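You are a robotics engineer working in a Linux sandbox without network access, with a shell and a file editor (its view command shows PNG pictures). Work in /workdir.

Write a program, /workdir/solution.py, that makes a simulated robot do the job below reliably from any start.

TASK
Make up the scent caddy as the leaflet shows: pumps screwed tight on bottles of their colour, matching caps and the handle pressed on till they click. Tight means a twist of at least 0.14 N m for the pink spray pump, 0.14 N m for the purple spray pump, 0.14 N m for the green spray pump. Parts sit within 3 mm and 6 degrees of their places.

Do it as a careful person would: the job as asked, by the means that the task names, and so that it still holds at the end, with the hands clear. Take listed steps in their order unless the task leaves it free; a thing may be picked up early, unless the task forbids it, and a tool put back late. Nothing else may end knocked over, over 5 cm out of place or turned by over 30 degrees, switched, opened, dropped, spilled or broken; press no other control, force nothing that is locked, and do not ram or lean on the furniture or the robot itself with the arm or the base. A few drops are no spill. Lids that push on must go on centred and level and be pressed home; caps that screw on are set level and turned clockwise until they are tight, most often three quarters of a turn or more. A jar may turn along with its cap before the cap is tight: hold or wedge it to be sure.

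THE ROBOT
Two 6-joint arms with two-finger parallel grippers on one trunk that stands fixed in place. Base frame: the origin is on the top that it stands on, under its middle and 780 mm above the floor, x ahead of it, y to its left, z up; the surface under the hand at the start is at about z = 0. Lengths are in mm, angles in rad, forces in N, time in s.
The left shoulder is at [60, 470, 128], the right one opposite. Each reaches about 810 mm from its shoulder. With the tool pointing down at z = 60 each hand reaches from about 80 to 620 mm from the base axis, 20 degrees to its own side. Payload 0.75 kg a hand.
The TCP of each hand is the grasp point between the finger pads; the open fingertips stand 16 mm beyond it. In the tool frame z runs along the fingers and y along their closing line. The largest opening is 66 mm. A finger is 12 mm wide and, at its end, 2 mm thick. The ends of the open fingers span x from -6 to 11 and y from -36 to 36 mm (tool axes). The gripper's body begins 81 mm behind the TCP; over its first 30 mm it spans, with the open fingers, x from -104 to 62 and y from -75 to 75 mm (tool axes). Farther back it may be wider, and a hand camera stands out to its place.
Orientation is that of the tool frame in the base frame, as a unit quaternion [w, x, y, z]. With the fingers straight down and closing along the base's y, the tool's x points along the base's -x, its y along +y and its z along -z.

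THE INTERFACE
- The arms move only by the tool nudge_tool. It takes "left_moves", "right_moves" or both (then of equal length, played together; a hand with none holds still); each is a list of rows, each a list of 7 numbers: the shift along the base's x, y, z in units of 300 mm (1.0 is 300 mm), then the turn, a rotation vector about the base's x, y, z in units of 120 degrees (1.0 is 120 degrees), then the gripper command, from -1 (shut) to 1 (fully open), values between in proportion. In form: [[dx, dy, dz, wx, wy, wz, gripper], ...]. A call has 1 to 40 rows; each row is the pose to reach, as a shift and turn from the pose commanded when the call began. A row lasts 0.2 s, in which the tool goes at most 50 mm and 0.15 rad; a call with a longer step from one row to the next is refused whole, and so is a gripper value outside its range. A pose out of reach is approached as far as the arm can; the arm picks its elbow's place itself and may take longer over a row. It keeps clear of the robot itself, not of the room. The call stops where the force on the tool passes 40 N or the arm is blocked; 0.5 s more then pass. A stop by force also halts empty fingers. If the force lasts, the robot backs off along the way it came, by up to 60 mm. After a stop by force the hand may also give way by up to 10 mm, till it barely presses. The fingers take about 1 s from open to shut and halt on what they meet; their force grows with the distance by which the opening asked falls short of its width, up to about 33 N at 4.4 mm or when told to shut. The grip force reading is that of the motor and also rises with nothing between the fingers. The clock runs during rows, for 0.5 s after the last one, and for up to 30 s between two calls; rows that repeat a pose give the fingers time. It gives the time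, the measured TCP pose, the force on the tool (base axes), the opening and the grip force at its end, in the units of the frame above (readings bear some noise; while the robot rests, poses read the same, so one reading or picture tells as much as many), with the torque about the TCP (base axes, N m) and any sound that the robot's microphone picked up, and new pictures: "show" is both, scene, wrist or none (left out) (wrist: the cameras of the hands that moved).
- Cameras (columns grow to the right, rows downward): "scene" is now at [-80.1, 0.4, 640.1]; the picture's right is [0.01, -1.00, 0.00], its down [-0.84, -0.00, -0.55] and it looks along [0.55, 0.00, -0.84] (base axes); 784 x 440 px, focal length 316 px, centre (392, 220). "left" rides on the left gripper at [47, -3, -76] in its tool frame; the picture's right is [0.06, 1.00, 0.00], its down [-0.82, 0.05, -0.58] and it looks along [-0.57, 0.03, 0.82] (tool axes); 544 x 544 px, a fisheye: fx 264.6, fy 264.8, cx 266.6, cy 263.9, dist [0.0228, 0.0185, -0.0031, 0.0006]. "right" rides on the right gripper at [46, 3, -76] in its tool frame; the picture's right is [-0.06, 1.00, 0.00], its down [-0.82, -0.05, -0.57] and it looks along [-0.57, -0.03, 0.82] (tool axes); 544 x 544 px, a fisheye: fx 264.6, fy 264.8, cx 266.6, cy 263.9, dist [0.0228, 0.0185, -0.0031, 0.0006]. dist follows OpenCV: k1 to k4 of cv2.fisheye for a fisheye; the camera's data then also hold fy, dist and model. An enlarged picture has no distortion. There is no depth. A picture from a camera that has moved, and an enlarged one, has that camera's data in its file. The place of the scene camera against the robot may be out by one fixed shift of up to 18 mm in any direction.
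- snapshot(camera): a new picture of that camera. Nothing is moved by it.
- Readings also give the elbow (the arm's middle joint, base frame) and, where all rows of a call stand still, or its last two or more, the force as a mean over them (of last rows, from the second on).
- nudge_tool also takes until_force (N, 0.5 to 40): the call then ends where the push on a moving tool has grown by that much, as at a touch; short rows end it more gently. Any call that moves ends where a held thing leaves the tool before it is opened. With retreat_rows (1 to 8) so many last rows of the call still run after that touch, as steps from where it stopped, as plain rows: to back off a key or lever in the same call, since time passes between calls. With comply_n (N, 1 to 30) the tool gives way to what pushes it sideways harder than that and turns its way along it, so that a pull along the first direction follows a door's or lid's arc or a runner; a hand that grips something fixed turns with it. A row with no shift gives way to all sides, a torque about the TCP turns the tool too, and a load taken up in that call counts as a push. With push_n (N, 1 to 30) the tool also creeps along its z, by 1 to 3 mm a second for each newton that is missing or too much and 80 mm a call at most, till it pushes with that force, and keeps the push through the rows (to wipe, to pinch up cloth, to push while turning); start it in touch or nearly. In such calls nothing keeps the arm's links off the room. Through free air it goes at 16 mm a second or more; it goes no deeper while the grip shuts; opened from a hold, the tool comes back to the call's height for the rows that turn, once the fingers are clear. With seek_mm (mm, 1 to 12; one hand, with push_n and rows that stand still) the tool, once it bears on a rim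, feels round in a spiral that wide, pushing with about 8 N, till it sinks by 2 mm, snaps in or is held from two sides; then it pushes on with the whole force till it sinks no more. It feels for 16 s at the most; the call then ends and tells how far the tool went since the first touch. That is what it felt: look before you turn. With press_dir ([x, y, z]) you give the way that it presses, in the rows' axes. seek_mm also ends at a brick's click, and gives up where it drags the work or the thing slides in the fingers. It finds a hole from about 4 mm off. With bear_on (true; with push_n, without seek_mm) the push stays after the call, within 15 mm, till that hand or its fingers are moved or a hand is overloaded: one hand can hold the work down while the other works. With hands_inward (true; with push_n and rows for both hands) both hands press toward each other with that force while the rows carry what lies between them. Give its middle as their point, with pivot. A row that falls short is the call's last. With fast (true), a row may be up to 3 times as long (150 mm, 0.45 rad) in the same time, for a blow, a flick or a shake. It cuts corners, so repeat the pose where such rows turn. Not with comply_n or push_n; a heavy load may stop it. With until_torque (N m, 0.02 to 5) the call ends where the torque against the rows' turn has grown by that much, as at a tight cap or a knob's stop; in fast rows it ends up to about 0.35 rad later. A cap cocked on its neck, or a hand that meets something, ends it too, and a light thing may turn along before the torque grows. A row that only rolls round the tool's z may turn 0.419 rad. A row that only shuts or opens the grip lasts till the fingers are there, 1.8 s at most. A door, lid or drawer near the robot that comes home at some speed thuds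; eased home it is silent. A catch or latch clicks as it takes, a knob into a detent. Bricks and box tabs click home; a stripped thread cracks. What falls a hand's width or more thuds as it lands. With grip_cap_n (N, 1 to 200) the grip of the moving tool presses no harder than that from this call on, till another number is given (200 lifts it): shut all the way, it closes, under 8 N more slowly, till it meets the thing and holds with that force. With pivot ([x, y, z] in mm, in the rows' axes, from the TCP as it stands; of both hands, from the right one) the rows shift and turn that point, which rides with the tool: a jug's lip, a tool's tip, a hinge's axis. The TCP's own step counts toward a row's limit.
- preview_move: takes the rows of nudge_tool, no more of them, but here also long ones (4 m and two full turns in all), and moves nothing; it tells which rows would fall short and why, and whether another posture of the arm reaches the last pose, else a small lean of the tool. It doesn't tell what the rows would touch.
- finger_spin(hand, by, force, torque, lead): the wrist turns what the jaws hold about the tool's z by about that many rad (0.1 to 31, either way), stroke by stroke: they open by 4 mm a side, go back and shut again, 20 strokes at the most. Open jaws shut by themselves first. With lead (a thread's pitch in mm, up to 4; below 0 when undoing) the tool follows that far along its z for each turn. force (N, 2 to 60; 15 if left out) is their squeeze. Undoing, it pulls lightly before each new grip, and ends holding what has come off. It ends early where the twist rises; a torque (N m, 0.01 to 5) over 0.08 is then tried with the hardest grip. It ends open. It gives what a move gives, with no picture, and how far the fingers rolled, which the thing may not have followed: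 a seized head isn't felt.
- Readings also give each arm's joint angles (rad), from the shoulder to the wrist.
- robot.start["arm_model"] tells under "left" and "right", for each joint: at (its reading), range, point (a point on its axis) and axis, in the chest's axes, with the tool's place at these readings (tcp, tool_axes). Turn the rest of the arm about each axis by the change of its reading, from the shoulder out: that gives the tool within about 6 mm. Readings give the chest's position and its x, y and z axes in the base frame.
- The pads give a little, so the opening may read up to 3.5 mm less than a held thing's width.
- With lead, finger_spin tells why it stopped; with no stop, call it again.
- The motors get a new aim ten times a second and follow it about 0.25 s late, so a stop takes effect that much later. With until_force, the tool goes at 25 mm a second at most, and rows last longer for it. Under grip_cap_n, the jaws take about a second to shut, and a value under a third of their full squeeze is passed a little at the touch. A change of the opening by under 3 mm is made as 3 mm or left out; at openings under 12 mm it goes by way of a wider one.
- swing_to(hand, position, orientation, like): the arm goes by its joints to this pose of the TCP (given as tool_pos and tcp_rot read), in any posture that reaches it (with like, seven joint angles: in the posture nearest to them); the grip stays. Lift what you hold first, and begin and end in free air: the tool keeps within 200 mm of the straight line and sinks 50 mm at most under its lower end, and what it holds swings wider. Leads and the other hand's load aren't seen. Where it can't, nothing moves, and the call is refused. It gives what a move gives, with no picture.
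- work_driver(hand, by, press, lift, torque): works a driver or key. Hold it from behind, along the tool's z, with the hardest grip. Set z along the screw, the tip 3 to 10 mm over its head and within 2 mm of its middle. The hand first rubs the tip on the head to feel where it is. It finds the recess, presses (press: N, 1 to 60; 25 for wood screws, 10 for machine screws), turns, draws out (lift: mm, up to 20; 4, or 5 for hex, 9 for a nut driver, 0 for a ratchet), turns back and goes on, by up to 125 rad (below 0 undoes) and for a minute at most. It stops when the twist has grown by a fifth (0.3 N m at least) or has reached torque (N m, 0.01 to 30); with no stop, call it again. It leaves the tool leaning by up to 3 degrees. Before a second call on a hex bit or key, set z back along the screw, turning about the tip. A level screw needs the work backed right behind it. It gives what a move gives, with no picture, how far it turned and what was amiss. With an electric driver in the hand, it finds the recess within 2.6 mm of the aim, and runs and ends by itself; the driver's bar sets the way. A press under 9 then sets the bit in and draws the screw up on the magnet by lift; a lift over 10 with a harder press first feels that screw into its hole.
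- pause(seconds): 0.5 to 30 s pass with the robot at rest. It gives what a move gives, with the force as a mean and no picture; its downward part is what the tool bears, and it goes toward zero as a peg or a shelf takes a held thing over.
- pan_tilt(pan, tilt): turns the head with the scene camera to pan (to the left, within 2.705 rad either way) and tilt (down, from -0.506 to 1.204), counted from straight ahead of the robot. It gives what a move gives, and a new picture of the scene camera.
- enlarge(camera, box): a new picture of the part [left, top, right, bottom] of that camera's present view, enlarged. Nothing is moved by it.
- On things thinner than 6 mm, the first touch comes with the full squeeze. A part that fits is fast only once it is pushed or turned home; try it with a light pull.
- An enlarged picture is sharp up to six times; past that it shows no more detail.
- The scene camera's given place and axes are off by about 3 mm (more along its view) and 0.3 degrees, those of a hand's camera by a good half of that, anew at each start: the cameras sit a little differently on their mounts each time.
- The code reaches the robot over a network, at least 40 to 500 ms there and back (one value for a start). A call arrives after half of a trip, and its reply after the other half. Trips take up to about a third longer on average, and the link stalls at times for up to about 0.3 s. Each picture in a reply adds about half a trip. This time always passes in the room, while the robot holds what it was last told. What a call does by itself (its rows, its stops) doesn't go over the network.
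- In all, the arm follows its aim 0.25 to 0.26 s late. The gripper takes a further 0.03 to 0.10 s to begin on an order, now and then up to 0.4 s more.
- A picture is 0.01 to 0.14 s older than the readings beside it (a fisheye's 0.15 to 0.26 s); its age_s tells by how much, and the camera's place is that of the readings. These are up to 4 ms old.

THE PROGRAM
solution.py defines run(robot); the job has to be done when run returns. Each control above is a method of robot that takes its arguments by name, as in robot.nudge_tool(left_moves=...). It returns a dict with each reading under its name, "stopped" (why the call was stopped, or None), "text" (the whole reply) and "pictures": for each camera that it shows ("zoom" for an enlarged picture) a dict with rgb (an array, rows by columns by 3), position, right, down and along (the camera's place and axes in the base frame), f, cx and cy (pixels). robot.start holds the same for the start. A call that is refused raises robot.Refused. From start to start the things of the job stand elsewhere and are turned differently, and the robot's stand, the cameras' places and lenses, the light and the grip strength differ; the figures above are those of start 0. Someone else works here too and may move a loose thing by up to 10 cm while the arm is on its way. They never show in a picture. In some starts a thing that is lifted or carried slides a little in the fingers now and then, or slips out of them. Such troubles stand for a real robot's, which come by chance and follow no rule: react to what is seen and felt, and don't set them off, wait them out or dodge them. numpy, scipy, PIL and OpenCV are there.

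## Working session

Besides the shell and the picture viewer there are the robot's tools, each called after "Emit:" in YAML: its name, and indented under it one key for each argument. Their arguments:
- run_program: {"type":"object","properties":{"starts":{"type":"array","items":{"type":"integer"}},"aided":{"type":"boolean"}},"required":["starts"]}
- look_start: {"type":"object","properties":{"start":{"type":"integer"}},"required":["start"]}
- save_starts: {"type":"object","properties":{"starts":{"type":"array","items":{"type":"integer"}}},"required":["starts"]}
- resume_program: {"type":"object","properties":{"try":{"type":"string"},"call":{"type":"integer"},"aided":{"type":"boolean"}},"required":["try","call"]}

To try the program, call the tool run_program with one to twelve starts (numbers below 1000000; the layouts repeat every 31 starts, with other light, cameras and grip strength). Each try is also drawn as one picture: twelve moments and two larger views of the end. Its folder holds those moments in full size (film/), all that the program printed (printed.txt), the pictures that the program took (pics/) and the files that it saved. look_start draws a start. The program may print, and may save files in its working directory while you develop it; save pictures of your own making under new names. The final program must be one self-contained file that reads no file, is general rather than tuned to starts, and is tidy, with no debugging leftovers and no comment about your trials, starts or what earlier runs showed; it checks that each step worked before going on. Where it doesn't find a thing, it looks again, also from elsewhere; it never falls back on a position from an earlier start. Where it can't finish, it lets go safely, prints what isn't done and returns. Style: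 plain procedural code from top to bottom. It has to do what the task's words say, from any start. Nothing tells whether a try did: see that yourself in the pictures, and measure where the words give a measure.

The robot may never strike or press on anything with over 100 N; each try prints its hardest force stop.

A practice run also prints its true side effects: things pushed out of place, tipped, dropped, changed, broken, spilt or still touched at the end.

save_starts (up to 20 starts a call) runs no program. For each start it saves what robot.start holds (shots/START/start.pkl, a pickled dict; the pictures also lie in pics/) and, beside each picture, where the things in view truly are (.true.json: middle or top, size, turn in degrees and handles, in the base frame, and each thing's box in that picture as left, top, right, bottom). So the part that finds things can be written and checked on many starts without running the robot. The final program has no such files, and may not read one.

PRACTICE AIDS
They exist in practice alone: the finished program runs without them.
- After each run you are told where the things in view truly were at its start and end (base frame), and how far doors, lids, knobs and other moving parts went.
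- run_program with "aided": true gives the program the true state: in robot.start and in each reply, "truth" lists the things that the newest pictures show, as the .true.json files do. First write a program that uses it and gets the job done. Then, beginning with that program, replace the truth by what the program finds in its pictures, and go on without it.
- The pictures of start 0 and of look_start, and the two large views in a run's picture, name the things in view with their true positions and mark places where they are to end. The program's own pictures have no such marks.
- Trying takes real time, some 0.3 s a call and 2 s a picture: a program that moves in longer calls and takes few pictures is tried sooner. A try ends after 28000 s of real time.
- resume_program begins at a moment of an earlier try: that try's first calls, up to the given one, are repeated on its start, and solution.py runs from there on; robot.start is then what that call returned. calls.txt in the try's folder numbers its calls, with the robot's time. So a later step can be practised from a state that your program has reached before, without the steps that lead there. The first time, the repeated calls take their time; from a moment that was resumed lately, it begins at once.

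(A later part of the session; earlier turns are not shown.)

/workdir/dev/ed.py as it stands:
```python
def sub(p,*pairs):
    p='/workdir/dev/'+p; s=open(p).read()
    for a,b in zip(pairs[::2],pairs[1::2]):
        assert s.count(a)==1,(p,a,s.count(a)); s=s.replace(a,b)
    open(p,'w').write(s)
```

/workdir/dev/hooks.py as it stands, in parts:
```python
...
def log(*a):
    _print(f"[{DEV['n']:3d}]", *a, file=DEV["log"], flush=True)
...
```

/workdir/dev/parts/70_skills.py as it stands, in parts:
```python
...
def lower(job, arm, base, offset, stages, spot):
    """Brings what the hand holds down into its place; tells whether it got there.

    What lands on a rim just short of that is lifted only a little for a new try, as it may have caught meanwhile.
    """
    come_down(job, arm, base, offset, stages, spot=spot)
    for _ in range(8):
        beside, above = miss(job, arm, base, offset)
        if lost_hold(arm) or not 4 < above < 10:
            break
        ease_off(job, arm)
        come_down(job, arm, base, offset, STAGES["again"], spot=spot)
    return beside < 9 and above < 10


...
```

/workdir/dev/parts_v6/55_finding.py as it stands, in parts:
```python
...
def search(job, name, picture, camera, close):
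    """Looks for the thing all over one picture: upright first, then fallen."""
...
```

Emit:
run_program:
  starts: [2304,1011,2708,2910]
  aided: true

```text
start 2304: the program ran to its end; ended at 419 s after 368 calls; force stops 0; side effects: none; picture: runs/032_start2304/film.png
truly, at the start (base frame, mm): pink scent bottle middle [305.0, 225.0, 57.0], turned -90.0 degrees; purple scent bottle middle [305.0, 150.0, 57.0], turned -90.0 degrees; green scent bottle middle [305.0, 300.0, 57.0], turned -90.0 degrees; pink spray pump middle [385.0, -327.0, 71.0], turned -90.0 degrees; purple spray pump middle [385.0, -265.0, 71.0], turned -90.0 degrees; green spray pump middle [385.0, -203.0, 71.0], turned -90.0 degrees; pink dust cap middle [290.0, -327.0, 22.0], turned -90.0 degrees; purple dust cap middle [290.0, -265.0, 22.0], turned -90.0 degrees; green dust cap middle [290.0, -203.0, 22.0], turned -90.0 degrees; grey carrying handle middle [420.0, 225.0, 84.0], turned -90.0 degrees; white bottle holder middle [335.0, -20.0, 31.0], turned -90.0 degrees; scent sprayer board middle [345.0, -20.0, 43.0], turned -90.0 degrees; spray head middle [624.0, -415.0, 111.0], turned 152.0 degrees; leaflet middle [630.0, 150.0, 133.0], turned -90.0 degrees; heat dial middle [674.0, -214.0, 101.0], turned to 0.0 degrees (shut 0.0, open 270.0); bunch of keys middle [207.0, -444.0, 4.0], turned -90.0 degrees
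truly, at the end (base frame, mm): pink scent bottle middle [334.0, 42.0, 61.0], turned -90.0 degrees; purple scent bottle middle [334.0, -19.0, 61.0], turned -90.0 degrees; green scent bottle middle [333.0, -81.0, 61.0], turned -90.0 degrees; pink spray pump middle [334.0, 42.0, 89.0], turned -106.0 degrees; purple spray pump middle [334.0, -19.0, 89.0], turned -103.0 degrees; green spray pump middle [333.0, -81.0, 89.0], turned -120.0 degrees; pink dust cap middle [289.0, -327.0, 22.0], turned -90.0 degrees; purple dust cap middle [289.0, -265.0, 22.0], turned -90.0 degrees; green dust cap middle [290.0, -203.0, 22.0], turned -90.0 degrees; grey carrying handle middle [420.0, 225.0, 84.0], turned -90.0 degrees; bunch of keys middle [207.0, -444.0, 4.0], turned -90.0 degrees; left brass key middle [200.0, -468.0, 2.0], turned to -60.0 degrees (shut -60.0, open 60.0); right brass key middle [231.0, -481.0, 2.0], turned to -60.0 degrees (shut -60.0, open 60.0); folded blue jersey middle [405.0, -648.0, 93.0], turned -91.0 degrees; folded brown cloth middle [427.0, -675.0, 119.0], its own corners [[293.0, -564.0, 117.0], [295.0, -570.0, 119.0], [299.0, -571.0, 121.0], [306.0, -567.0, 122.0]], 27% lying open; folded teal batik headscarf middle [429.0, -684.0, 126.0], its own corners [[308.0, -580.0, 125.0], [309.0, -586.0, 126.0], [314.0, -586.0, 128.0], [320.0, -583.0, 129.0]], 27% lying open
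truly, parts that move: heat dial turns from 0 (shut) to 270 (open) degrees: 0 at the start, 0 to 0 on the way, 0 at the end; left brass key turns from -60 (shut) to 60 (open) degrees: -60 at the start, -60 to -60 on the way, -60 at the end; right brass key turns from -60 (shut) to 60 (open) degrees: -60 at the start, -60 to -60 on the way, -60 at the end; spray trigger turns from 0 (shut) to 20 (open) degrees: -0 at the start, -0 to -0 on the way, -0 at the end

start 1011: the program ran to its end; ended at 361 s after 320 calls; force stops 0; side effects: none; picture: runs/032_start1011/film.png
truly, at the start (base frame, mm): pink scent bottle middle [305.0, 225.0, 57.0], turned -90.0 degrees; purple scent bottle middle [305.0, 150.0, 57.0], turned -90.0 degrees; green scent bottle middle [305.0, 300.0, 57.0], turned -90.0 degrees; pink spray pump middle [385.0, -327.0, 71.0], turned -90.0 degrees; purple spray pump middle [385.0, -265.0, 71.0], turned -90.0 degrees; green spray pump middle [385.0, -203.0, 71.0], turned -90.0 degrees; pink dust cap middle [220.0, -415.0, 12.0], turned -177.0 degrees; purple dust cap middle [292.0, -418.0, 13.0], turned -48.0 degrees; green dust cap middle [290.0, -203.0, 22.0], turned -90.0 degrees; grey carrying handle middle [420.0, 225.0, 84.0], turned -90.0 degrees; white bottle holder middle [335.0, -20.0, 31.0], turned -90.0 degrees; scent sprayer board middle [345.0, -20.0, 43.0], turned -90.0 degrees; spray head middle [624.0, -415.0, 111.0], turned 152.0 degrees; bunch of keys middle [207.0, -444.0, 4.0], turned -90.0 degrees; leaflet middle [630.0, 150.0, 133.0], turned -90.0 degrees; heat dial middle [674.0, -214.0, 101.0], turned to 0.0 degrees (shut 0.0, open 270.0)
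truly, at the end (base frame, mm): pink scent bottle middle [335.0, 42.0, 61.0], turned -90.0 degrees; purple scent bottle middle [334.0, -20.0, 61.0], turned -90.0 degrees; green scent bottle middle [334.0, -82.0, 61.0], turned -90.0 degrees; pink spray pump middle [335.0, 42.0, 89.0], turned -106.0 degrees; purple spray pump middle [334.0, -20.0, 89.0], turned -104.0 degrees; green spray pump middle [334.0, -82.0, 89.0], turned -106.0 degrees; pink dust cap middle [220.0, -415.0, 12.0], turned -177.0 degrees; purple dust cap middle [292.0, -418.0, 13.0], turned -48.0 degrees; green dust cap middle [290.0, -203.0, 22.0], turned -90.0 degrees; grey carrying handle middle [420.0, 225.0, 84.0], turned -90.0 degrees; bunch of keys middle [207.0, -444.0, 4.0], turned -90.0 degrees; left brass key middle [200.0, -468.0, 2.0], turned to -60.0 degrees (shut -60.0, open 60.0); right brass key middle [231.0, -481.0, 2.0], turned to -60.0 degrees (shut -60.0, open 60.0); folded blue jersey middle [405.0, -648.0, 93.0], turned -91.0 degrees; folded brown cloth middle [427.0, -675.0, 119.0], its own corners [[293.0, -564.0, 117.0], [295.0, -570.0, 119.0], [299.0, -571.0, 121.0], [306.0, -567.0, 122.0]], 27% lying open; folded teal batik headscarf middle [429.0, -684.0, 126.0], its own corners [[308.0, -580.0, 125.0], [309.0, -586.0, 126.0], [314.0, -586.0, 128.0], [320.0, -583.0, 129.0]], 27% lying open
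truly, parts that move: heat dial turns from 0 (shut) to 270 (open) degrees: 0 at the start, 0 to 0 on the way, 0 at the end; right brass key turns from -60 (shut) to 60 (open) degrees: -60 at the start, -60 to -60 on the way, -60 at the end; left brass key turns from -60 (shut) to 60 (open) degrees: -60 at the start, -60 to -60 on the way, -60 at the end; spray trigger turns from 0 (shut) to 20 (open) degrees: -0 at the start, -0 to -0 on the way, -0 at the end

start 2708: the program ran to its end; ended at 394 s after 353 calls; force stops 0; side effects: none; picture: runs/032_start2708/film.png
truly, at the start (base frame, mm): pink scent bottle middle [305.0, 225.0, 57.0], turned -90.0 degrees; purple scent bottle middle [305.0, 150.0, 57.0], turned -90.0 degrees; green scent bottle middle [305.0, 300.0, 57.0], turned -90.0 degrees; pink spray pump middle [385.0, -327.0, 71.0], turned -90.0 degrees; purple spray pump middle [385.0, -265.0, 71.0], turned -90.0 degrees; green spray pump middle [385.0, -203.0, 71.0], turned -90.0 degrees; pink dust cap middle [235.0, -384.0, 22.0], turned 37.0 degrees; purple dust cap middle [290.0, -265.0, 22.0], turned -90.0 degrees; green dust cap middle [290.0, -203.0, 22.0], turned -90.0 degrees; grey carrying handle middle [420.0, 225.0, 84.0], turned -90.0 degrees; white bottle holder middle [335.0, -20.0, 31.0], turned -90.0 degrees; scent sprayer board middle [345.0, -20.0, 43.0], turned -90.0 degrees; leaflet middle [630.0, 150.0, 133.0], turned -90.0 degrees; bunch of keys middle [207.0, -444.0, 4.0], turned -90.0 degrees; left brass key middle [200.0, -468.0, 2.0], turned to -60.0 degrees (shut -60.0, open 60.0); right brass key middle [231.0, -481.0, 2.0], turned to -60.0 degrees (shut -60.0, open 60.0)
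truly, at the end (base frame, mm): pink scent bottle middle [335.0, 42.0, 61.0], turned -90.0 degrees; purple scent bottle middle [334.0, -20.0, 61.0], turned -90.0 degrees; green scent bottle middle [334.0, -81.0, 61.0], turned -90.0 degrees; pink spray pump middle [335.0, 42.0, 89.0], turned -106.0 degrees; purple spray pump middle [334.0, -20.0, 89.0], turned -106.0 degrees; green spray pump middle [334.0, -81.0, 89.0], turned -119.0 degrees; pink dust cap middle [235.0, -384.0, 22.0], turned 37.0 degrees; purple dust cap middle [290.0, -265.0, 22.0], turned -90.0 degrees; green dust cap middle [290.0, -203.0, 22.0], turned -90.0 degrees; grey carrying handle middle [420.0, 225.0, 84.0], turned -90.0 degrees; bunch of keys middle [207.0, -444.0, 4.0], turned -90.0 degrees; left brass key middle [200.0, -468.0, 2.0], turned to -60.0 degrees (shut -60.0, open 60.0); right brass key middle [231.0, -481.0, 2.0], turned to -60.0 degrees (shut -60.0, open 60.0); folded blue jersey middle [405.0, -648.0, 93.0], turned -91.0 degrees; folded brown cloth middle [427.0, -675.0, 119.0], its own corners [[293.0, -564.0, 117.0], [295.0, -570.0, 119.0], [299.0, -571.0, 121.0], [306.0, -567.0, 122.0]], 27% lying open; folded teal batik headscarf middle [429.0, -684.0, 126.0], its own corners [[308.0, -580.0, 125.0], [309.0, -586.0, 126.0], [314.0, -586.0, 128.0], [320.0, -583.0, 129.0]], 27% lying open
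truly, parts that move: left brass key turns from -60 (shut) to 60 (open) degrees: -60 at the start, -60 to -60 on the way, -60 at the end; right brass key turns from -60 (shut) to 60 (open) degrees: -60 at the start, -60 to -60 on the way, -60 at the end; heat dial turns from 0 (shut) to 270 (open) degrees: 0 at the start, 0 to 0 on the way, 0 at the end; spray trigger turns from 0 (shut) to 20 (open) degrees: -0 at the start, -0 to -0 on the way, -0 at the end

start 2910: the program ran to its end; ended at 426 s after 355 calls; force stops 0; side effects: none; picture: runs/032_start2910/film.png
truly, at the start (base frame, mm): pink scent bottle middle [305.0, 275.0, 57.0], turned -90.0 degrees; purple scent bottle middle [305.0, 200.0, 57.0], turned -90.0 degrees; green scent bottle middle [305.0, 350.0, 57.0], turned -90.0 degrees; pink spray pump middle [385.0, -277.0, 71.0], turned -90.0 degrees; purple spray pump middle [385.0, -215.0, 71.0], turned -90.0 degrees; green spray pump middle [385.0, -153.0, 71.0], turned -90.0 degrees; pink dust cap middle [317.0, -337.0, 22.0], turned -174.0 degrees; purple dust cap middle [290.0, -215.0, 22.0], turned -90.0 degrees; green dust cap middle [290.0, -153.0, 22.0], turned -90.0 degrees; grey carrying handle middle [420.0, 275.0, 84.0], turned -90.0 degrees; white bottle holder middle [335.0, 30.0, 31.0], turned -90.0 degrees; scent sprayer board middle [345.0, 30.0, 43.0], turned -90.0 degrees; bunch of keys middle [207.0, -394.0, 4.0], turned -90.0 degrees; spray head middle [624.0, -365.0, 111.0], turned 152.0 degrees; heat dial middle [674.0, -164.0, 101.0], turned to 0.0 degrees (shut 0.0, open 270.0); left brass key middle [200.0, -418.0, 2.0], turned to -60.0 degrees (shut -60.0, open 60.0)
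truly, at the end (base frame, mm): pink scent bottle middle [335.0, 91.0, 61.0], turned -90.0 degrees; purple scent bottle middle [334.0, 29.0, 61.0], turned -90.0 degrees; green scent bottle middle [334.0, -33.0, 61.0], turned -91.0 degrees; pink spray pump middle [335.0, 91.0, 89.0], turned -116.0 degrees; purple spray pump middle [334.0, 29.0, 89.0], turned -106.0 degrees; green spray pump middle [334.0, -33.0, 89.0], turned -105.0 degrees; pink dust cap middle [317.0, -337.0, 22.0], turned -174.0 degrees; purple dust cap middle [290.0, -215.0, 22.0], turned -90.0 degrees; green dust cap middle [290.0, -153.0, 22.0], turned -90.0 degrees; grey carrying handle middle [420.0, 275.0, 84.0], turned -90.0 degrees; bunch of keys middle [207.0, -394.0, 4.0], turned -90.0 degrees; right brass key middle [231.0, -431.0, 2.0], turned to -60.0 degrees (shut -60.0, open 60.0); left brass key middle [200.0, -418.0, 2.0], turned to -60.0 degrees (shut -60.0, open 60.0); folded blue jersey middle [405.0, -598.0, 93.0], turned -91.0 degrees; folded brown cloth middle [427.0, -625.0, 119.0], its own corners [[293.0, -514.0, 117.0], [295.0, -520.0, 119.0], [299.0, -521.0, 121.0], [306.0, -517.0, 122.0]], 27% lying open; folded teal batik headscarf middle [429.0, -634.0, 126.0], its own corners [[308.0, -530.0, 125.0], [309.0, -536.0, 126.0], [314.0, -536.0, 128.0], [320.0, -533.0, 129.0]], 27% lying open
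truly, parts that move: heat dial turns from 0 (shut) to 270 (open) degrees: 0 at the start, 0 to 0 on the way, 0 at the end; left brass key turns from -60 (shut) to 60 (open) degrees: -60 at the start, -60 to -60 on the way, -60 at the end; right brass key turns from -60 (shut) to 60 (open) degrees: -60 at the start, -60 to -60 on the way, -60 at the end; spray trigger turns from 0 (shut) to 20 (open) degrees: -0 at the start, -0 to -0 on the way, -0 at the end
```

```bash
cd /workdir && cat > dev/hp <<'EOF'
#!/usr/bin/env python3
# usage: hp RUN : hops of each pump put
import sys,re,glob
for d in sorted(glob.glob(f'/workdir/runs/{sys.argv[1]}_start*')):
    inp=False
    for l in open(d+'/log.txt'):
        if re.search(r'> put \w+ \w+ bottle',l): inp=True; out=[l[:5]]
        elif inp and 'TRUTH' in l: tz=re.search(r', ([-\d]+)\.0\]',l)[1]
        elif inp and ('PRINT' in l or 'UNSEEN' in l or 'fit 1' in l): out.append('<'+l[6:].strip().replace('PRINT ','')[:20]+'>')
        elif inp and 'miss rise' in l:
            m=re.search(r'rise (\S+) beside (\S+) above (\S+) Fz (\S+)',l)
            if m[1]!='0' and int(m[1])<20: out.append(f"{m[1]}:b{m[2]},a{float(m[3]):.0f}"+(f",F{float(m[4]):.0f},z{tz} |" if m[1]=='-2' else ''))
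        elif inp and '< put' in l:
            inp=False; print(d.split('start')[-1],' '.join(out))
EOF
chmod +x dev/hp; dev/hp 032
```

```text
1011 [135] <off [0.4 3.  0. ]> 15:b1.8,a9 4:b2.1,a6 -2:b2.4,a5,F9,z94 | 18:b3.2,a12 13:b0.6,a14 8:b0.9,a7 <fit 1 right:[ 0.1  0> 3:b2.4,a5 -2:b2.6,a0,F8,z89 | <forced hop> 18:b0.3,a15 <fit 1 right:[-0.1 -0> 13:b0.4,a16 8:b1.4,a3 <fit 1 right:[-0.   0> 3:b0.8,a3 <fit 1 right:[-0.3 -0> -2:b2.1,a0,F1,z89 |
1011 [211] <off [ 2.6 -1.6  0. ]> 15:b1.5,a11 4:b1.7,a-0 -2:b1.5,a0,F4,z89 | <forced hop> 18:b0.8,a17 13:b0.7,a14 8:b0.4,a8 3:b0.6,a4 -2:b2.1,a-0,F8,z89 |
1011 [271] <off [3.  0.2 0. ]> 15:b1.0,a10 4:b1.1,a2 -2:b2.0,a-1,F3,z89 | <forced hop> 18:b1.1,a17 13:b1.0,a15 8:b1.0,a7 3:b1.0,a-0 -2:b1.7,a0,F4,z89 |
2304 [135] <off [ 0. -3.  0.]> 15:b1.8,a9 4:b1.5,a6 -2:b3.1,a6,F9,z94 | 18:b0.6,a16 13:b2.6,a9 8:b3.7,a9 <fit 1 right:[0.3 0. > 3:b4.7,a7 -2:b6.7,a5,F0,z90 | 18:b1.8,a14 13:b0.5,a14 8:b0.9,a10 3:b1.9,a0 -2:b2.1,a0,F7,z89 | <forced hop> 18:b1.2,a17 13:b1.2,a19 8:b0.9,a7 3:b1.0,a3 -2:b1.6,a0,F5,z89 |
2304 [227] <off [-2.5 -1.6  0. ]> 15:b1.6,a13 4:b0.8,a5 -2:b4.8,a5,F13,z94 | 18:b0.6,a11 13:b1.5,a14 8:b1.0,a10 3:b0.6,a4 -2:b1.6,a4,F10,z94 | 18:b0.3,a16 13:b1.8,a14 8:b0.6,a5 3:b0.5,a5 -2:b2.3,a-0,F6,z89 | <forced hop> 18:b1.9,a15 13:b2.5,a12 8:b0.9,a5 3:b2.3,a2 -2:b3.5,a-1,F1,z89 |
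2304 [319] <off [-0.8  2.9  0. ]> 15:b2.2,a9 4:b0.8,a4 -2:b3.0,a0,F5,z89 | <forced hop> 18:b1.5,a17 13:b1.4,a16 8:b0.3,a4 <fit 1 right:[ 0.6  0> 3:b1.1,a0 <fit 1 right:[-0.1  0> -2:b1.3,a0,F3,z89 |
2708 [136] <off [2.  2.2 0. ]> 15:b0.6,a7 4:b2.1,a6 -2:b2.7,a5,F11,z93 | 18:b1.5,a14 13:b1.1,a13 8:b2.5,a11 3:b0.9,a0 -2:b2.4,a0,F3,z89 | <forced hop> 18:b1.8,a14 13:b1.1,a18 8:b1.0,a2 3:b0.7,a0 -2:b0.9,a0,F1,z89 |
2708 [212] <off [-0.6  2.9  0. ]> 15:b0.5,a9 4:b1.4,a6 -2:b2.5,a5,F7,z94 | 18:b1.3,a16 13:b1.7,a16 8:b0.4,a6 3:b0.9,a0 -2:b3.1,a-0,F5,z89 | <forced hop> 18:b0.8,a16 13:b0.3,a17 8:b1.8,a3 3:b1.6,a0 -2:b0.5,a0,F-1,z89 |
2708 [288] <off [-1.7  2.5  0. ]> 15:b1.0,a8 4:b2.1,a6 -2:b1.9,a6,F8,z94 | 18:b0.3,a15 13:b2.5,a16 8:b3.0,a12 3:b1.7,a0 -2:b2.3,a0,F6,z89 | <forced hop> 18:b1.2,a14 <fit 1 right:[-0.4 -1> 13:b1.8,a15 8:b1.2,a7 3:b1.8,a0 -2:b2.1,a-0,F8,z89 |
2910 [138] <off [-2.4 -1.8  0. ]> 15:b1.3,a12 4:b1.4,a7 -2:b2.9,a5,F8,z94 | 18:b3.1,a10 13:b0.8,a12 8:b1.4,a8 3:b0.7,a4 -2:b1.4,a0,F5,z89 | <forced hop> 18:b2.1,a14 13:b1.4,a15 8:b1.5,a4 3:b0.2,a1 -2:b0.8,a0,F2,z89 |
2910 [214] <off [ 1.8 -2.4  0. ]> 15:b0.5,a15 4:b2.4,a5 -2:b3.0,a5,F12,z94 | 18:b3.2,a10 13:b1.8,a11 8:b0.4,a8 3:b0.9,a6 -2:b1.5,a-0,F6,z89 | <forced hop> 18:b1.9,a16 13:b1.9,a15 8:b1.4,a-0 3:b1.6,a-0 -2:b2.4,a-1,F4,z89 |
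2910 [290] <off [ 0.8 -2.9  0. ]> 15:b0.5,a14 4:b3.3,a5 -2:b5.4,a5,F13,z94 | 18:b1.2,a16 13:b1.4,a12 8:b0.9,a4 3:b1.5,a1 -2:b1.6,a0,F-1,z90 | <forced hop> 18:b1.3,a13 13:b1.7,a9 8:b2.5,a4 3:b2.5,a-0 -2:b3.1,a-1,F4,z89 |
```

```bash
cd /workdir && dev/lc 032_start2304 154 181 175 | grep -v "miss rise 0"; ls runs/032_start2304/*.jpg
```

```text
[154] t=192 nudge_tool right [ 1.7 -0.7 3.4 1.9 -1. -0. ] -> [333.1 39.7 130.2] F [3. 8.7 2.5] w 25.5
[156] fit 0 right:[-0.4 0.3 -1. -0.1 -0.1 0.1] slip:[ 0.2 -0.1 -0.3 -0.1 0.3 0.1] head:[ 0.5 -0.4 -0.2 0. -0. -0. ] board=0.91/615 pink pump=0.68/82
[156] TRUTH pink pump [334.0, 41.0, 94.0] yaw -107.0 tilt 0
[156] miss rise 4 beside 1.5 above 6.1 Fz 2.5
[157] t=194 nudge_tool right [ 1.4 -1.9 -13.8 -0.7 -0.4 0.1] -> [334.1 41.1 128.7] F [2.4 5.9 9.1] w 25.5
[159] fit 0 right:[ 0.1 -0.1 0. 0. -0. -0. ] slip:[-0.1 -0.1 0.3 -0.1 0.1 0.1] head:[ 0.3 -0.4 -0.1 0. -0. -0.1] board=0.89/608 pink pump=0.67/84
[159] TRUTH pink pump [336.0, 43.0, 94.0] yaw -107.0 tilt 2
[159] miss rise -2 beside 3.1 above 5.7 Fz 9.1
[160] t=197 nudge_tool right [-0.5 5. 7.3 1.1 -0.4 0.1] -> [334. 40.1 127.6] F [-2.6 -3.4 1.5] w 25.5
[161] t=199 nudge_tool right [-5.1 6.7 19.5 -0.2 0.5 0.4] -> [332.8 41.5 139.5] F [-4. -8.6 -3.2] w 25.5
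[163] fit 0 right:[-0.6 -0. 0. 0.1 -0.1 0.2] slip:[-0.3 -0.1 0.3 -0.3 -1.5 0.3] head:[ 0.1 -0.3 0.1 0. -0. -0. ] board=0.90/633 pink pump=0.72/87
[163] TRUTH pink pump [335.0, 42.0, 105.0] yaw -107.0 tilt 1
[163] miss rise 18 beside 0.6 above 16.1 Fz -3.2
[164] t=201 nudge_tool right [ 0.9 -0.2 -8.8 -2. 0.4 0.1] -> [332.8 41.4 132. ] F [-3.9 -8.8 -1.3] w 25.5
[166] fit 0 right:[ 0.6 -0.3 -0.3 0.1 0. 0. ] slip:[ 0.7 -0.2 -0.9 0.5 2.3 -0.5] head:[ 0.2 -0.3 0. 0. -0. -0. ] board=0.90/634 pink pump=0.68/84
[166] TRUTH pink pump [335.0, 41.0, 97.0] yaw -107.0 tilt 2
[166] miss rise 13 beside 2.6 above 9.1 Fz -1.3
[167] t=203 nudge_tool right [ 2.7 -3.3 9.3 3.9 -0.9 -1.1] -> [334.6 44.3 132.5] F [4.1 9.6 0.7] w 25.5
[169] fit 0 right:[-0.4 0.3 0. -0.1 -0. -0.1] slip:[-0.5 0.1 0.8 -0.3 -1.8 0.4] head:[ 0.3 -0.5 -0.2 0. -0. -0. ] board=0.85/623 pink pump=0.74/85
[169] TRUTH pink pump [337.0, 46.0, 98.0] yaw -107.0 tilt 2
[169] miss rise 8 beside 3.7 above 9.1 Fz 0.7
[170] t=205 nudge_tool right [ -1.9 0.7 -17.6 -3.3 0.4 1.2] -> [334. 39.8 128.7] F [-3.1 -8.4 0. ] w 25.5
[172] fit 0 right:[ 0.3 0. 0.4 -0. 0. 0. ] slip:[ 1.8 -0.2 -3. -0.1 -0.1 0.1] head:[ 0.3 -0.6 -0.3 0. -0. -0. ] board=0.86/617 pink pump=0.58/83
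[172] fit 1 right:[0.3 0. 0.4 0. 0. 0. ] slip:[ 2.2 -0.3 -3.5 -0.6 -0.6 -0.2] head:[ 0.6 -1.5 -0.6 0.1 -0. -0. ] board=0.87/617 pink pump=0.61/83
[172] TRUTH pink pump [337.0, 40.0, 94.0] yaw -107.0 tilt 1
[172] miss rise 3 beside 4.7 above 7.0 Fz 0.0
[173] t=208 nudge_tool right [-0.3 8.1 -7.3 0.5 0.2 0.3] -> [335. 49. 126.2] F [-2.2 -5.3 0.4] w 25.5
[175] fit 0 right:[-0.1 -0.3 2.9 0.3 -0.1 -0.2] slip:[-1.8 0.1 2.7 -0. 1.3 -0. ] head:[ 0.2 -0.4 -0.2 0. -0. -0.1] board=0.88/632 pink pump=0.81/85
[175] TRUTH pink pump [337.0, 47.0, 90.0] yaw -106.0 tilt 5
[175] miss rise -2 beside 6.7 above 4.6 Fz 0.4
[176] t=212 nudge_tool right [ 0.1 -0.4 0.2 -0.1 -0.1 0. ] -> [335. 48.5 128. ] F [-4.2 -9.7 2. ] w 25.5
[177] t=213 nudge_tool right [-1.1 -9.8 30. 1.2 -0.7 -0.2] -> [331.9 42.6 140.3] F [ 3.7 8.1 -1.1] w 25.5
[179] fit 0 right:[ 0.1 1.4 -3. -0.3 0.2 0. ] slip:[-0.6 -0.1 0.4 0.1 1.1 -0.2] head:[ 0.9 0.3 -0.6 0. -0. -0. ] board=0.91/629 pink pump=0.74/89
[179] TRUTH pink pump [334.0, 43.0, 103.0] yaw -106.0 tilt 2
[179] miss rise 18 beside 1.8 above 14.4 Fz -1.1
[180] t=215 nudge_tool right [ 3. -3.5 -0.9 1.6 -0.9 -0.8] -> [331.5 41.1 137.2] F [ 5.4 9.8 -0.5] w 25.5
runs/032_start2304/fit_131.jpg
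runs/032_start2304/fit_172.jpg
runs/032_start2304/fit_356.jpg
runs/032_start2304/fit_359.jpg
runs/032_start2304/fit_368.jpg
```

```bash
cd /workdir && python3 - <<'EOF'
import sys; sys.path.insert(0,'dev')
from ed import sub
sub('parts/70_skills.py','return beside < 9 and above < 10','return beside < 11 and above < 10')
EOF
cat dev/sm | head -30; dev/sm 031 | cut -c1-150 | head -90
```

```text
#!/usr/bin/env python3
# usage: sm RUN... : short summary of dev runs
import sys,re,glob
import numpy as np
for pat in sys.argv[1:]:
  for d in sorted(glob.glob(f'/workdir/runs/{pat}*')):
    L=open(d+'/log.txt').read().split('\n'); print('==',d.split('/')[-1])
    for i,l in enumerate(L):
        l=re.sub(r' +',' ',l)
        if re.search(r'PRINT|CRASH|Error|UNSEEN|text:|< (take|put|turn_till_tight|find_board) .*False|> (put_back|set_aside|look_around)',l) and 'torque grew' not in l: print(l[:200])
        elif '> search' in l and any('> take' in x for x in L[:i]): print(l)
    M=[l for l in L if 'miss rise' in l]
    tw=[];last=None
    for l in L:
        if ' twist ' in l and 'q6' in l:
            v=float(l.split('twist')[1].split()[0]); q=float(l.split('q6')[1].split()[0])
            if q<-2.55: fr=v
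            else: last=round(v-fr,2)
        if '< turn_till_tight' in l: tw.append(last)
    F=[l for l in L if 'FINAL' in l]
    print('takes',sum('> take' in l for l in L),'puts',sum('> put ' in l for l in L),'retries',sum(1 for a,b in zip(M,M[1:]) if a.split('rise')[1].split()[0]==b.split('rise')[1].split()[0]!='0'),
      'twist',tw,
      'snapF',[round(float(re.search(r'F \[([^\]]*)\]',l).group(1).split()[2])) for l in L if "'heard'" in l and 'snap' in l and ' F [' in l],
      'other',[re.search("'heard': '([^']*)",l).group(1) for l in L if "'heard'" in l and 'snap' not in l],
      'final',min(map(float,re.findall(r'\(([\d.]+),',F[0]))) if F else None, 'calls',L[-2][:5])
== 031_start1011
[316] UNSEEN ['purple pump']
[321] UNSEEN ['purple pump']
[323] < put right purple bottle False t=467 cpu=11
[323] > set_aside right
[323] < put right board False t=467 cpu=0
[323] PRINT Stopped: the purple pump could not be put down
[325] > set_aside right
[325] < put right board False t=472 cpu=0
[330] UNSEEN ['purple pump']
[332] PRINT Not done: purple bottle, pink pump, purple pump, green pump, pink cap, purple cap, green cap, handle
takes 5 puts 7 retries 0 twist [0.27] snapF [] other ['thud'] final 0.09 calls [332]
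== 031_start2001
[887] PRINT The caddy is made up.
takes 11 puts 11 retries 7 twist [0.34, 0.35, 0.27] snapF [17, 18, 13, 14] other [] final 0.8 calls [887]
== 031_start2102
[867] PRINT The caddy is made up.
takes 10 puts 10 retries 4 twist [0.23, 0.25, 0.35] snapF [18, 16, 20, 13] other [] final 0.93 calls [867]
== 031_start2203
[845] PRINT The caddy is made up.
takes 11 puts 11 retries 0 twist [0.29, 0.37, 0.25] snapF [13, 18, 13, 14] other [] final 0.67 calls [845]
== 031_start2304
[ 58] > search purple cap
[ 93] > search purple cap
[128] > search purple cap
[223] < put right pink bottle False t=293 cpu=15
[223] > set_aside right
[223] < put right board False t=293 cpu=0
[223] PRINT Stopped: the pink pump could not be put down
[225] > set_aside right
[225] < put right board False t=298 cpu=0
[230] UNSEEN ['pink pump']
[232] PRINT Not done: pink pump, purple pump, green pump, pink cap, purple cap, green cap, handle
takes 4 puts 6 retries 1 twist [] snapF [] other ['thud'] final 0.85 calls [232]
== 031_start2405
[854] PRINT The caddy is made up.
takes 10 puts 10 retries 6 twist [0.24, 0.27, 0.26] snapF [15, 16, 8, 14] other [] final 0.91 calls [854]
== 031_start2506
[688] UNSEEN ['purple cap']
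[689] < take purple cap False t=1079 cpu=1
[692] > search purple cap
[876] PRINT The caddy is made up.
takes 12 puts 11 retries 4 twist [0.29, 0.33, 0.27] snapF [19, 16, 15, 13] other [] final 0.8 calls [876]
== 031_start2607
[892] PRINT The caddy is made up.
takes 11 puts 11 retries 6 twist [0.3, 0.38, 0.39] snapF [18, 14, 20, 17] other [] final 0.83 calls [892]
== 031_start2708
[180] UNSEEN ['pink pump']
[185] UNSEEN ['pink pump']
[187] < put right pink bottle False t=257 cpu=8
[187] > set_aside right
[187] < put right board False t=257 cpu=0
[187] PRINT Stopped: the pink pump could not be put down
[189] > set_aside right
[189] < put right board False t=262 cpu=0
[194] UNSEEN ['pink pump']
[196] PRINT Not done: pink bottle, pink pump, purple pump, green pump, pink cap, purple cap, green cap, handle
takes 4 puts 6 retries 2 twist [] snapF [] other ['thud'] final 0.1 calls [196]
== 031_start2809
[854] PRINT The caddy is made up.
takes 11 puts 11 retries 0 twist [0.26, 0.24, 0.3] snapF [11, 17, 14, 11] other [] final 0.92 calls [854]
== 031_start2910
[867] PRINT The caddy is made up.
takes 10 puts 10 retries 1 twist [0.24, 0.27, 0.25] snapF [15, 15, 10, 17] other [] final 0.83 calls [867]
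== 031_start994
[883] PRINT The caddy is made up.
takes 11 puts 11 retries 2 twist [0.24, 0.25, 0.35] snapF [15, 12, 18, 15] other [] final 0.67 calls [883]
```

```bash
cd /workdir && dev/tw 031 | cut -c1-170 | head -45; dev/zerr 031 | tail -14 | cut -c1-200
```

```text
031_start1011 pink (89.0, -105.0) | 2.7:-0.02| 2.7:0.02| 2.7:-0.01| 0.2:0.27 z-8.9 (80.0, -101.0)
031_start2001 pink (89.0, -98.0) | 2.7:0.01| 2.7:0.01| 2.7:0.01| 0.2:0.23 0.3:0.34 z-8.8 (80.0, -100.0)
031_start2001 purple (89.0, -104.0) | 2.7:0.03| 2.7:0.02| 2.7:0.03| 0.2:0.21 0.3:0.35 z-8.6 (80.0, -105.0)
031_start2001 green (89.0, -103.0) | 2.7:-0.01| 2.7:0.02| 2.7:0.00| 0.0:0.19 0.1:0.21 0.2:0.27 z-7.9 (80.0, -101.0)
031_start2102 pink (89.0, -104.0) | 2.7:0.05| 2.7:0.00| 2.7:0.02| 0.2:0.16 0.2:0.22 0.3:0.23 z-8.7 (80.0, -105.0)
031_start2102 purple (89.0, -27.0) | 2.7:0.03| 2.7:0.01| 2.7:0.01| 0.1:0.19 0.2:0.25 z-8.4 (80.0, -24.0)
031_start2102 green (89.0, -104.0) | 2.7:0.02| 2.7:0.02| 2.7:0.01| 0.2:0.21 0.3:0.35 z-8.2 (80.0, -105.0)
031_start2203 pink (89.0, -92.0) | 2.7:0.01| 2.7:0.02| 2.7:0.02| 0.1:0.19 0.2:0.29 z-8.7 (80.0, -94.0)
031_start2203 purple (89.0, -103.0) | 2.7:0.01| 2.7:0.02| 2.7:0.03| 0.2:0.18 0.3:0.21 0.4:0.37 z-8.6 (80.0, -105.0)
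031_start2203 green (89.0, -104.0) | 2.7:0.03| 2.7:0.01| 2.7:0.03| 0.2:0.23 0.3:0.25 z-8.1 (80.0, -106.0)
031_start2405 pink (89.0, -107.0) | 2.7:0.03| 2.7:-0.00| 2.7:0.04| 0.3:0.24 z-8.5 (80.0, -107.0)
031_start2405 purple (89.0, -104.0) | 2.7:0.03| 2.7:0.01| 2.7:-0.00| 0.1:0.16 0.2:0.27 z-8.1 (80.0, -100.0)
031_start2405 green (89.0, -103.0) | 2.7:0.00| 2.7:-0.01| 2.7:-0.01| 0.2:0.26 z-8.1 (80.0, -102.0)
031_start2506 pink (89.0, -108.0) | 2.7:0.02| 2.7:-0.00| 2.7:0.01| -0.0:0.22 0.1:0.22 0.2:0.29 z-9.1 (80.0, -108.0)
031_start2506 purple (89.0, -103.0) | 2.7:0.03| 2.7:0.04| 2.7:0.01| 0.2:0.17 0.3:0.33 z-8.4 (80.0, -106.0)
031_start2506 green (89.0, -117.0) | 2.7:0.03| 2.7:0.03| 2.7:0.03| 0.1:0.22 0.2:0.27 z-8. (80.0, -114.0)
031_start2607 pink (89.0, -99.0) | 2.7:0.01| 2.7:0.01| 2.7:0.04| 0.2:0.18 0.3:0.30 z-8.9 (80.0, -101.0)
031_start2607 purple (89.0, -103.0) | 2.7:-0.00| 2.7:0.02| 2.7:0.01| 0.3:0.23 0.4:0.38 z-8.6 (80.0, -106.0)
031_start2607 green (89.0, -149.0) | 2.7:0.01| 2.7:0.04| 2.7:0.01| 0.2:0.20 0.3:0.39 z-8.3 (80.0, -148.0)
031_start2809 pink (89.0, -103.0) | 2.7:0.03| 2.7:-0.03| 2.7:0.02| 0.2:0.26 z-8.7 (80.0, -104.0)
031_start2809 purple (89.0, -104.0) | 2.7:-0.01| 2.7:0.04| 2.7:0.04| 0.2:0.24 z-8.5 (80.0, -100.0)
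031_start2809 green (89.0, -103.0) | 2.7:0.01| 2.7:0.02| 2.7:0.02| 0.2:0.19 0.3:0.21 0.3:0.30 z-8.4 (80.0, -104.0)
031_start2910 pink (89.0, -12.0) | 2.7:0.02| 2.7:0.03| 2.7:0.15| 0.3:0.24 z-8.7 (80.0, -10.0)
031_start2910 purple (89.0, -106.0) | 2.7:0.04| 2.7:0.01| 2.7:0.04| 0.1:0.27 z-8.7 (80.0, -97.0)
031_start2910 green (89.0, -105.0) | 2.7:0.02| 2.7:0.02| 2.7:0.02| 0.1:0.17 0.2:0.25 z-8.2 (80.0, -100.0)
031_start994 pink (89.0, -85.0) | 2.7:0.02| 2.7:0.02| 2.7:0.03| 0.2:0.24 z-8.7 (80.0, -79.0)
031_start994 purple (89.0, -103.0) | 2.7:0.00| 2.7:0.01| 2.7:0.02| 0.1:0.17 0.2:0.25 z-9.8 (80.0, -99.0)
031_start994 green (89.0, -119.0) | 2.7:0.00| 2.7:0.01| 2.7:0.01| 0.1:0.23 0.2:0.22 0.3:0.35 z-8. (80.0, -121.0)
('take bottle', 40.0) 36 z mean [-2.64 -1.49 -0.91] sd [0.9  0.78 0.75] corr [ 0.27 -0.02] beside [1.46 1.03 1.06]
('put board', 52.0) 29 z mean [-4.06 -3.33 -6.09] sd [3.04 2.59 2.3 ] corr [-0.03 -0.23] beside [1.71 1.25 0.92]
('take pump', 40.0) 31 z mean [-1.97 -2.32 -1.21] sd [1.59 1.99 1.27] corr [-0.6  -0.46] beside [1.85 1.33 1.13]
('put bottle', 100.0) 29 z mean [-2.51 -0.3  -0.42] sd [2.96 1.83 2.78] corr [ 0.17 -0.12] beside [1.44 1.13 1.2 ]
('screw_tight pump', 30.0) 26 z mean [-1.97 -0.46 -1.85] sd [2.69 1.35 2.54] corr [-0.26  0.48] beside [1.23 0.85 1.16]
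('take cap', 40.0) 33 z mean [-1.79 -1.03 -0.55] sd [1.02 0.84 0.76] corr [-0.03  0.39] beside [1.42 1.1  1.29]
('put board', 25.0) 6 z mean [-2.05 -1.9   1.58] sd [0.84 1.29 0.46] corr [0.67 0.09] beside [1.47 0.95 1.28]
('put pump', 45.0) 25 z mean [ 0.32 -1.78 -2.52] sd [3.58 3.24 2.56] corr [0.4  0.05] beside [1.72 0.9  1.43]
('take handle', 40.0) 7 z mean [-0.87 -3.53 -2.2 ] sd [2.64 3.54 2.65] corr [-0.93 -0.95] beside [3.17 1.56 1.59]
('press_home handle', 24.0) 9 z mean [1.2  0.76 2.02] sd [1.69 1.15 1.26] corr [ 0.52 -0.66] beside [1.03 0.91 0.9 ]
('press_home cap', 24.0) 23 z mean [1.49 0.88 0.73] sd [2.93 1.82 1.6 ] corr [ 0.6  -0.08] beside [1.8  1.   1.02]
('put board', 38.0) 6 z mean [ 0.63 -0.3  -0.37] sd [1.29 0.78 3.4 ] corr [0.84 0.41] beside [1.52 1.1  1.22]
retries 48 beside 2.16 z 0.89 2.9
```

```bash
cd /workdir && grep -n "purple cap" runs/031_start2304/log.txt runs/032_start2304/log.txt | cut -c1-190 | head -30; dev/lc 031_start2506 680 697 180
```

```text
runs/031_start2304/log.txt:35:[ 17] > search purple cap
runs/031_start2304/log.txt:36:[ 17] < search purple cap False t=8 cpu=0
runs/031_start2304/log.txt:49:[ 23] > search purple cap
runs/031_start2304/log.txt:50:[ 23] < search purple cap False t=8 cpu=0
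runs/031_start2304/log.txt:107:[ 58] > search purple cap
runs/031_start2304/log.txt:108:[ 58] < search purple cap False t=95 cpu=0
runs/031_start2304/log.txt:165:[ 93] > search purple cap
runs/031_start2304/log.txt:166:[ 93] < search purple cap False t=142 cpu=0
runs/031_start2304/log.txt:223:[128] > search purple cap
runs/031_start2304/log.txt:224:[128] < search purple cap False t=188 cpu=0
runs/031_start2304/log.txt:379:[232] PRINT Not done: pink pump, purple pump, green pump, pink cap, purple cap, green cap, handle
[681] fit 0 left:[ 0.1 -0.1 0. -0.1 0.1 -0.1] pink cap:[-0. -0.8 -1.5 -1.1 0.2 0.2] head:[ 0.1 0.5 -0.2 -0. -0. -0. ] board=0.94/672 pink cap=0.82/68
[681] TRUTH pink cap [335.0, 42.0, 125.0] yaw -84.0 tilt 0
[681] place pink cap [ 0.8 -0.9 -0.4] lean 2.9 heading -149.4 True
[681] < press_home pink cap t=1062 cpu=4
[681] > survey
[682] t=1067 nudge_tool left [-111.9 365.5 121.7 -1.2 0.2 61.2] -> [229.6 397.8 319.8] F [ 3.8 -2.6 3.1] w 0.0
[683] < survey t=1067 cpu=0
[683] place purple cap [ -47.1 -242.6 -107.6] lean 1.5 heading -0.0 False
[683] PLAN purple cap right at [ 294. -267.4 9. ] lean 0 tool tilt 20 stop False
[683] > take purple cap
[684] t=1070 nudge_tool right [0. 0. 0. 0. 0. 0.] -> [ 227.2 -400.8 320.5] F [1.6 1.4 3.3] w 41.2
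[685] t=1074 nudge_tool right [ 65.7 141.8 -214.8 -4.5 -19.3 -41.8] -> [ 293.2 -265.9 103.7] F [1.1 0.5 2.8] w 41.2
[686] fit 0 right:[-1.7 -1. 0.5 -0.1 -0.1 0. ] purple cap:[-0.5 0.2 0. 0. 0. 0.1] board=0.96/223 purple cap=0.92/52
[686] TRUTH purple cap [290.0, -265.0, 22.0] yaw -90.0 tilt 0
[687] t=1076 nudge_tool right [ 2.3 -1.3 -30.4 0. 0.3 -0.2] -> [ 291.9 -266.4 74.3] F [-0.7 1.1 2.8] w 41.2
[688] fit 0 right:[ 0.3 0.1 -0. 0.1 0.1 0.1] purple cap:[0. 0. 0. 0. 0. 0.] board=0.99/202 purple cap=0.00/64
[688] fit 1 right:[ 0.3 0.1 -0. 0.1 0.1 0.1] purple cap:[0. 0. 0. 0. 0. 0.] board=0.99/202 purple cap=0.00/64
[688] UNSEEN ['purple cap']
[688] TRUTH purple cap [252.0, -350.0, 22.0] yaw -90.0 tilt 0
[689] t=1079 nudge_tool right [-0.3 0.3 0.2 -0. -0. 0. ] -> [ 292.3 -266.4 73.5] F [0.5 0.6 2.8] w 41.2
[689] < take purple cap False t=1079 cpu=1
[689] > survey
[690] t=1083 nudge_tool right [ -64.9 -138.6 248.6 4.9 18.1 42.8] -> [ 227.5 -399.8 320.2] F [-0.1 1. -3.7] w 41.2
[692] confirm purple cap 1 False
[692] > search purple cap
[693] confirm purple cap 4 True (array([ 256. , -352.1, 9. ]), 0, 2)
[693] < search purple cap True t=1083 cpu=1
[693] < survey t=1083 cpu=1
[693] place purple cap [ -85.2 -327.2 -109. ] lean 1.5 heading 1.5 False
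[693] PLAN purple cap right at [ 256. -352.1 9. ] lean 0 tool tilt 20 stop False
[693] > take purple cap
[694] t=1087 nudge_tool right [0. 0. 0. 0. 0. 0.] -> [ 227.7 -400.2 320.4] F [ 0.2 0.9 -3.3] w 41.2
[695] t=1090 nudge_tool right [ 29.4 55.8 -218.4 -6.5 -17.9 -56.1] -> [ 256.8 -349.7 106.1] F [0.8 0.2 3. ] w 41.2
[696] fit 0 right:[ 0.6 0.1 0.1 0.1 0.1 -0.1] purple cap:[-0. -0. 0. 0. 0. -0.1] board=0.99/98 purple cap=0.94/51
[697] t=1093 nudge_tool right [ -1.7 -0.7 -31.3 -0.2 0.3 0.3] -> [ 256.7 -349.5 74.3] F [0.6 0.1 3. ] w 41.2
```

```bash
cd /workdir && cat dev/parts/55_finding.py | sed -n '1,150p'; sed -n '/^def look_around/,$p' dev/parts/55_finding.py
```

```text
# ---------------------------------------------------------------- finding things

def wooden_rectangle(picture, camera):
    """The pose at which the board's top best covers the wood in the picture."""
    grid = np.stack(np.meshgrid(np.arange(0, 800, 5), np.arange(-700, 700, 5), [TOP], indexing="ij"), -1)[:, :, 0]
    pixels = project(picture, apply(inv(camera), grid))
    wood = sample(likeness(picture, "wood"), pixels) * in_view(picture, pixels) - 0.4
    around, options = np.mgrid[-425:430:5, -425:430:5].transpose(1, 2, 0), []
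    for yaw in range(-90, 90, 3):
        inside = np.all(abs(around @ turn(Z, yaw)[:2, :2]) < BOARD / 2, -1)
        scores = cv2.filter2D(wood, -1, inside.astype(float), borderType=cv2.BORDER_CONSTANT)
        options.append((scores.max(), yaw, grid.reshape(-1, 3)[scores.argmax()].tolist()))
    _, yaw, middle = max(options)
    return pose(middle, turn(Z, yaw))


def find_board(job, pan, tilt):
    """Turns the head and measures its camera and the board against each other; tells whether that worked."""
    job["scene"] = prepare(call(job, "pan_tilt", pan=pan, tilt=tilt)["pictures"]["scene"])
    job["head"] = camera_pose(job["scene"])
    top, fits = wooden_rectangle(job["scene"], job["head"]), []
    bodies = {"board": (shape("board"), ["board"])}
    slack = {"head": [0.1, 0.1, 12, 0.4, 0.4, 0.1], "board": [15, 15, 0.01, 0.01, 0.01, 3]}
    for yaw in (0, 180):
        poses = {"head": job["head"], "board": top @ pose(rotation=turn(Z, yaw)) @ pose([-10, 0, -TOP])}
        fits.append(fit([(job["scene"], ["head"])], bodies, poses, slack, (12, 8, 5, 3, 3)))
    poses = max(fits, key=lambda result: result["share"]["board"])["poses"]
    views = [(close_up(job, apply(poses["board"], [10, y, 30]), 500), ["head"]) for y in (-200, 200)]
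    result = fit(views, bodies, poses, slack, (12, 6, 3, 3))
    if result["share"]["board"] < 0.55:
        return False
    shift = result["poses"]["board"] @ inv(job["poses"].get("board", np.eye(4)))
    job["poses"].update({name: shift @ T for name, T in job["poses"].items()}, board=result["poses"]["board"])
    job["head"] = result["poses"]["head"]
    return True


def stances(name):
    """The ways in which the thing rests on the board, or a pump in the rack; upright comes first."""
    leans = {"bottle": [(X, 90), (X, -90), (Y, 90), (Y, -90)], "handle": [(Y, 90)]}.get(kind_of(name), [(X, 90)])
    points = np.vstack([piece["points"] for piece in shape(name)])
    fallen = [pose(rotation=turn(axis, angle)) for axis, angle in leans]
    return [pose(Z * (RACK if kind_of(name) == "pump" else TOP)),
            *(raised(T, TOP - apply(T, points)[:, 2].min()) for T in fallen)]


def without_known(job, name, picture, camera):
    """The picture with the other coloured things that are known blanked out."""
    colour = shape(name)[0]["kind"]
    free = np.ones(picture["rgb"].shape[:2], np.uint8)
    for other, T in job["poses"].items():
        for piece in shape(other):
            if other != name and piece["kind"] in HUES:
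                corners = project(picture, apply(inv(camera) @ T, piece["points"]))
                cv2.fillConvexPoly(free, cv2.convexHull(corners.round().astype(np.int32)), 0)
    like = likeness(picture, colour) * cv2.erode(free, np.ones((3, 3)))
    return {**picture, "maps": {**picture["maps"], colour: like}}


def contrast(picture, camera, name, T, shifts):
    """For each shift of the thing and each point of its outline, how well its colour ends there."""
    marks = outline(picture, camera, {name: (shape(name), [T])}, {}, 4)
    pixels = project(picture, apply(inv(camera), apply(T, marks["local"])[:, None] + shifts))
    result = np.zeros(pixels.shape[:2])
    for kind in set(marks["kind"]):
        rows, like = marks["kind"] == kind, likeness(picture, kind)
        side = 2 * marks["normal"][rows, None]
        result[rows] = sample(like, pixels[rows] - side) - sample(like, pixels[rows] + side)
    return result.T


def candidates(job, name, picture, camera, stance):
    """Poses of the thing in this stance that suit the picture, the best first."""
    like, board = likeness(picture, shape(name)[0]["kind"]), job["poses"]["board"]
    anchor = apply(stance, ANCHOR[kind_of(name)])
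    grid = apply(board, np.stack(np.meshgrid(np.arange(-260, 200, 3), np.arange(-490, 490, 3), [anchor[2]]), -1))
    pixels = project(picture, apply(inv(camera), grid))
    spots = grid[(sample(like - cv2.blur(like, (81, 81)), pixels) > 0.35) & in_view(picture, pixels)]
    size = max(np.linalg.norm((apply(stance, piece["points"]) - anchor)[:, :2], axis=1).max() for piece in shape(name))
    yaws = np.linspace(0, 360, 1 if size < 14 else int(0.6 * size), endpoint=False)
    cells, found = np.round(spots[:, :2] / 120), []
    for cell in np.unique(cells, axis=0):
        group = spots[np.all(cells == cell, 1)]
        middle = group.mean(0)
        for yaw in yaws:
            T = pose(middle, board[:3, :3] @ turn(Z, yaw)) @ pose(-anchor) @ stance
            scores = np.sum(contrast(picture, camera, name, T, group - middle) - 0.25, 1)
            found.append((scores.max(), pose(group[scores.argmax()] - middle) @ T))
    best = []
    for score, T in sorted(found, key=lambda option: -option[0]):
        apart = all(np.linalg.norm(gap(T, other) / [20, 20, 20, 0.5, 0.5, 0.5]) > 1 for other in best)
        if score > 0 and len(best) < 3 and apart:
            best.append(T)
    return [grounded(job, name, T, camera) for T in best]


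def grounded(job, name, T, camera):
    """A pose at the board's height, slid down the line of sight to the table if it is beside the board."""
    middle = apply(T, shape(name)[0]["centre"])
    if np.all(abs(apply(inv(job["poses"]["board"]), middle)[:2] - [10, 0]) < BOARD / 2 + 2):
        return T
    ray = middle - camera[:3, 3]
    return pose(-ray * TOP / ray[2]) @ T


def cap_end(picture, camera, T):
    """A cap's pose or its reverse, and how surely its closed end shows: that is evenly lit."""
    reverse = T @ pose([0, 0, CAP], turn(X, 180))
    open_in_view, closed_in_view = (T, reverse) if apply(inv(T), camera[:3, 3])[2] < CAP / 2 else (reverse, T)
    disc = project(picture, apply(inv(camera) @ open_in_view, lathe([(3, 0), (5, 0), (7, 0)])))
    even = ramp(np.std(np.log(sample(picture["even"], disc).sum(1) + 30)), 0.04, 0.01)
    return closed_in_view if even > 0.3 else open_in_view, even


def confirm(job, name, options, view=None):
    """Fits each pose to the view, or to a close-up of it, and keeps the best if it is good enough."""
    best, views = (0, None), []
    for T in options:
        middle = apply(T, Z * GRIP / 2 if name == "handle" else shape(name)[0]["centre"])
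        if not views or np.linalg.norm(middle - views[-1][0]) > 40:
            picture, camera = view or (close_up(job, middle, 450 if name == "handle" else 280), job["head"])
            views.append((middle, without_known(job, name, picture, camera), camera))
        _, picture, camera = views[-1]
        bodies, poses = world(job)
        bodies[name], poses[name] = (shape(name), [name]), T
        result = fit([(picture, [camera])], bodies, poses, {name: [5, 5, 0.3, 0.3, 0.3, 10]}, (16, 10, 6, 3, 3))
        T, share = result["poses"][name], result["share"][name]
        clear = contrast(picture, camera, name, T, np.zeros((1, 3)))[0]
        T, even = cap_end(picture, camera, T) if kind_of(name) == "cap" else (T, 0)
        score = np.sum(clear + share + even - 0.8)
        if len(clear) > 20 and share > 0.5 and clear.mean() > 0.25 and score > best[0]:
            best = (score, T)
    if best[1] is not None:
        job["poses"][name] = best[1]
    return best[1] is not None


def search(job, name, picture, camera, close):
    """Looks for the thing all over one picture: upright first, then fallen."""
    blanked, ways = without_known(job, name, picture, camera), stances(name)
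    for group in [ways] if kind_of(name) == "cap" else [ways[:1], ways[1:]]:
        options = [T for stance in group for T in candidates(job, name, blanked, camera, stance)]
        if confirm(job, name, options, (picture, camera) if close else None):
            return True
    return False


def survey(job):
def look_around(job, name):
    """Looks for the thing with each hand's camera from a few places over the board."""
    for arm in job["arms"].values():
        side = np.sign(arm["points"][1][1])
        for x, y, yaw in ((-110, 330, 0), (-110, 90, 0), (40, 330, 70), (0, 170, 70)):
            target = job["poses"]["board"] @ pose([x, side * y, 215], hand_axes(-side * yaw, 0))
            there = reachable(arm, target) and travel(job, arm, target)
            if there and look(job, arm) and search_by_hand(job, arm, name):
                return
        park(job, arm)
    raise RuntimeError(f"the {name} was not found")
```

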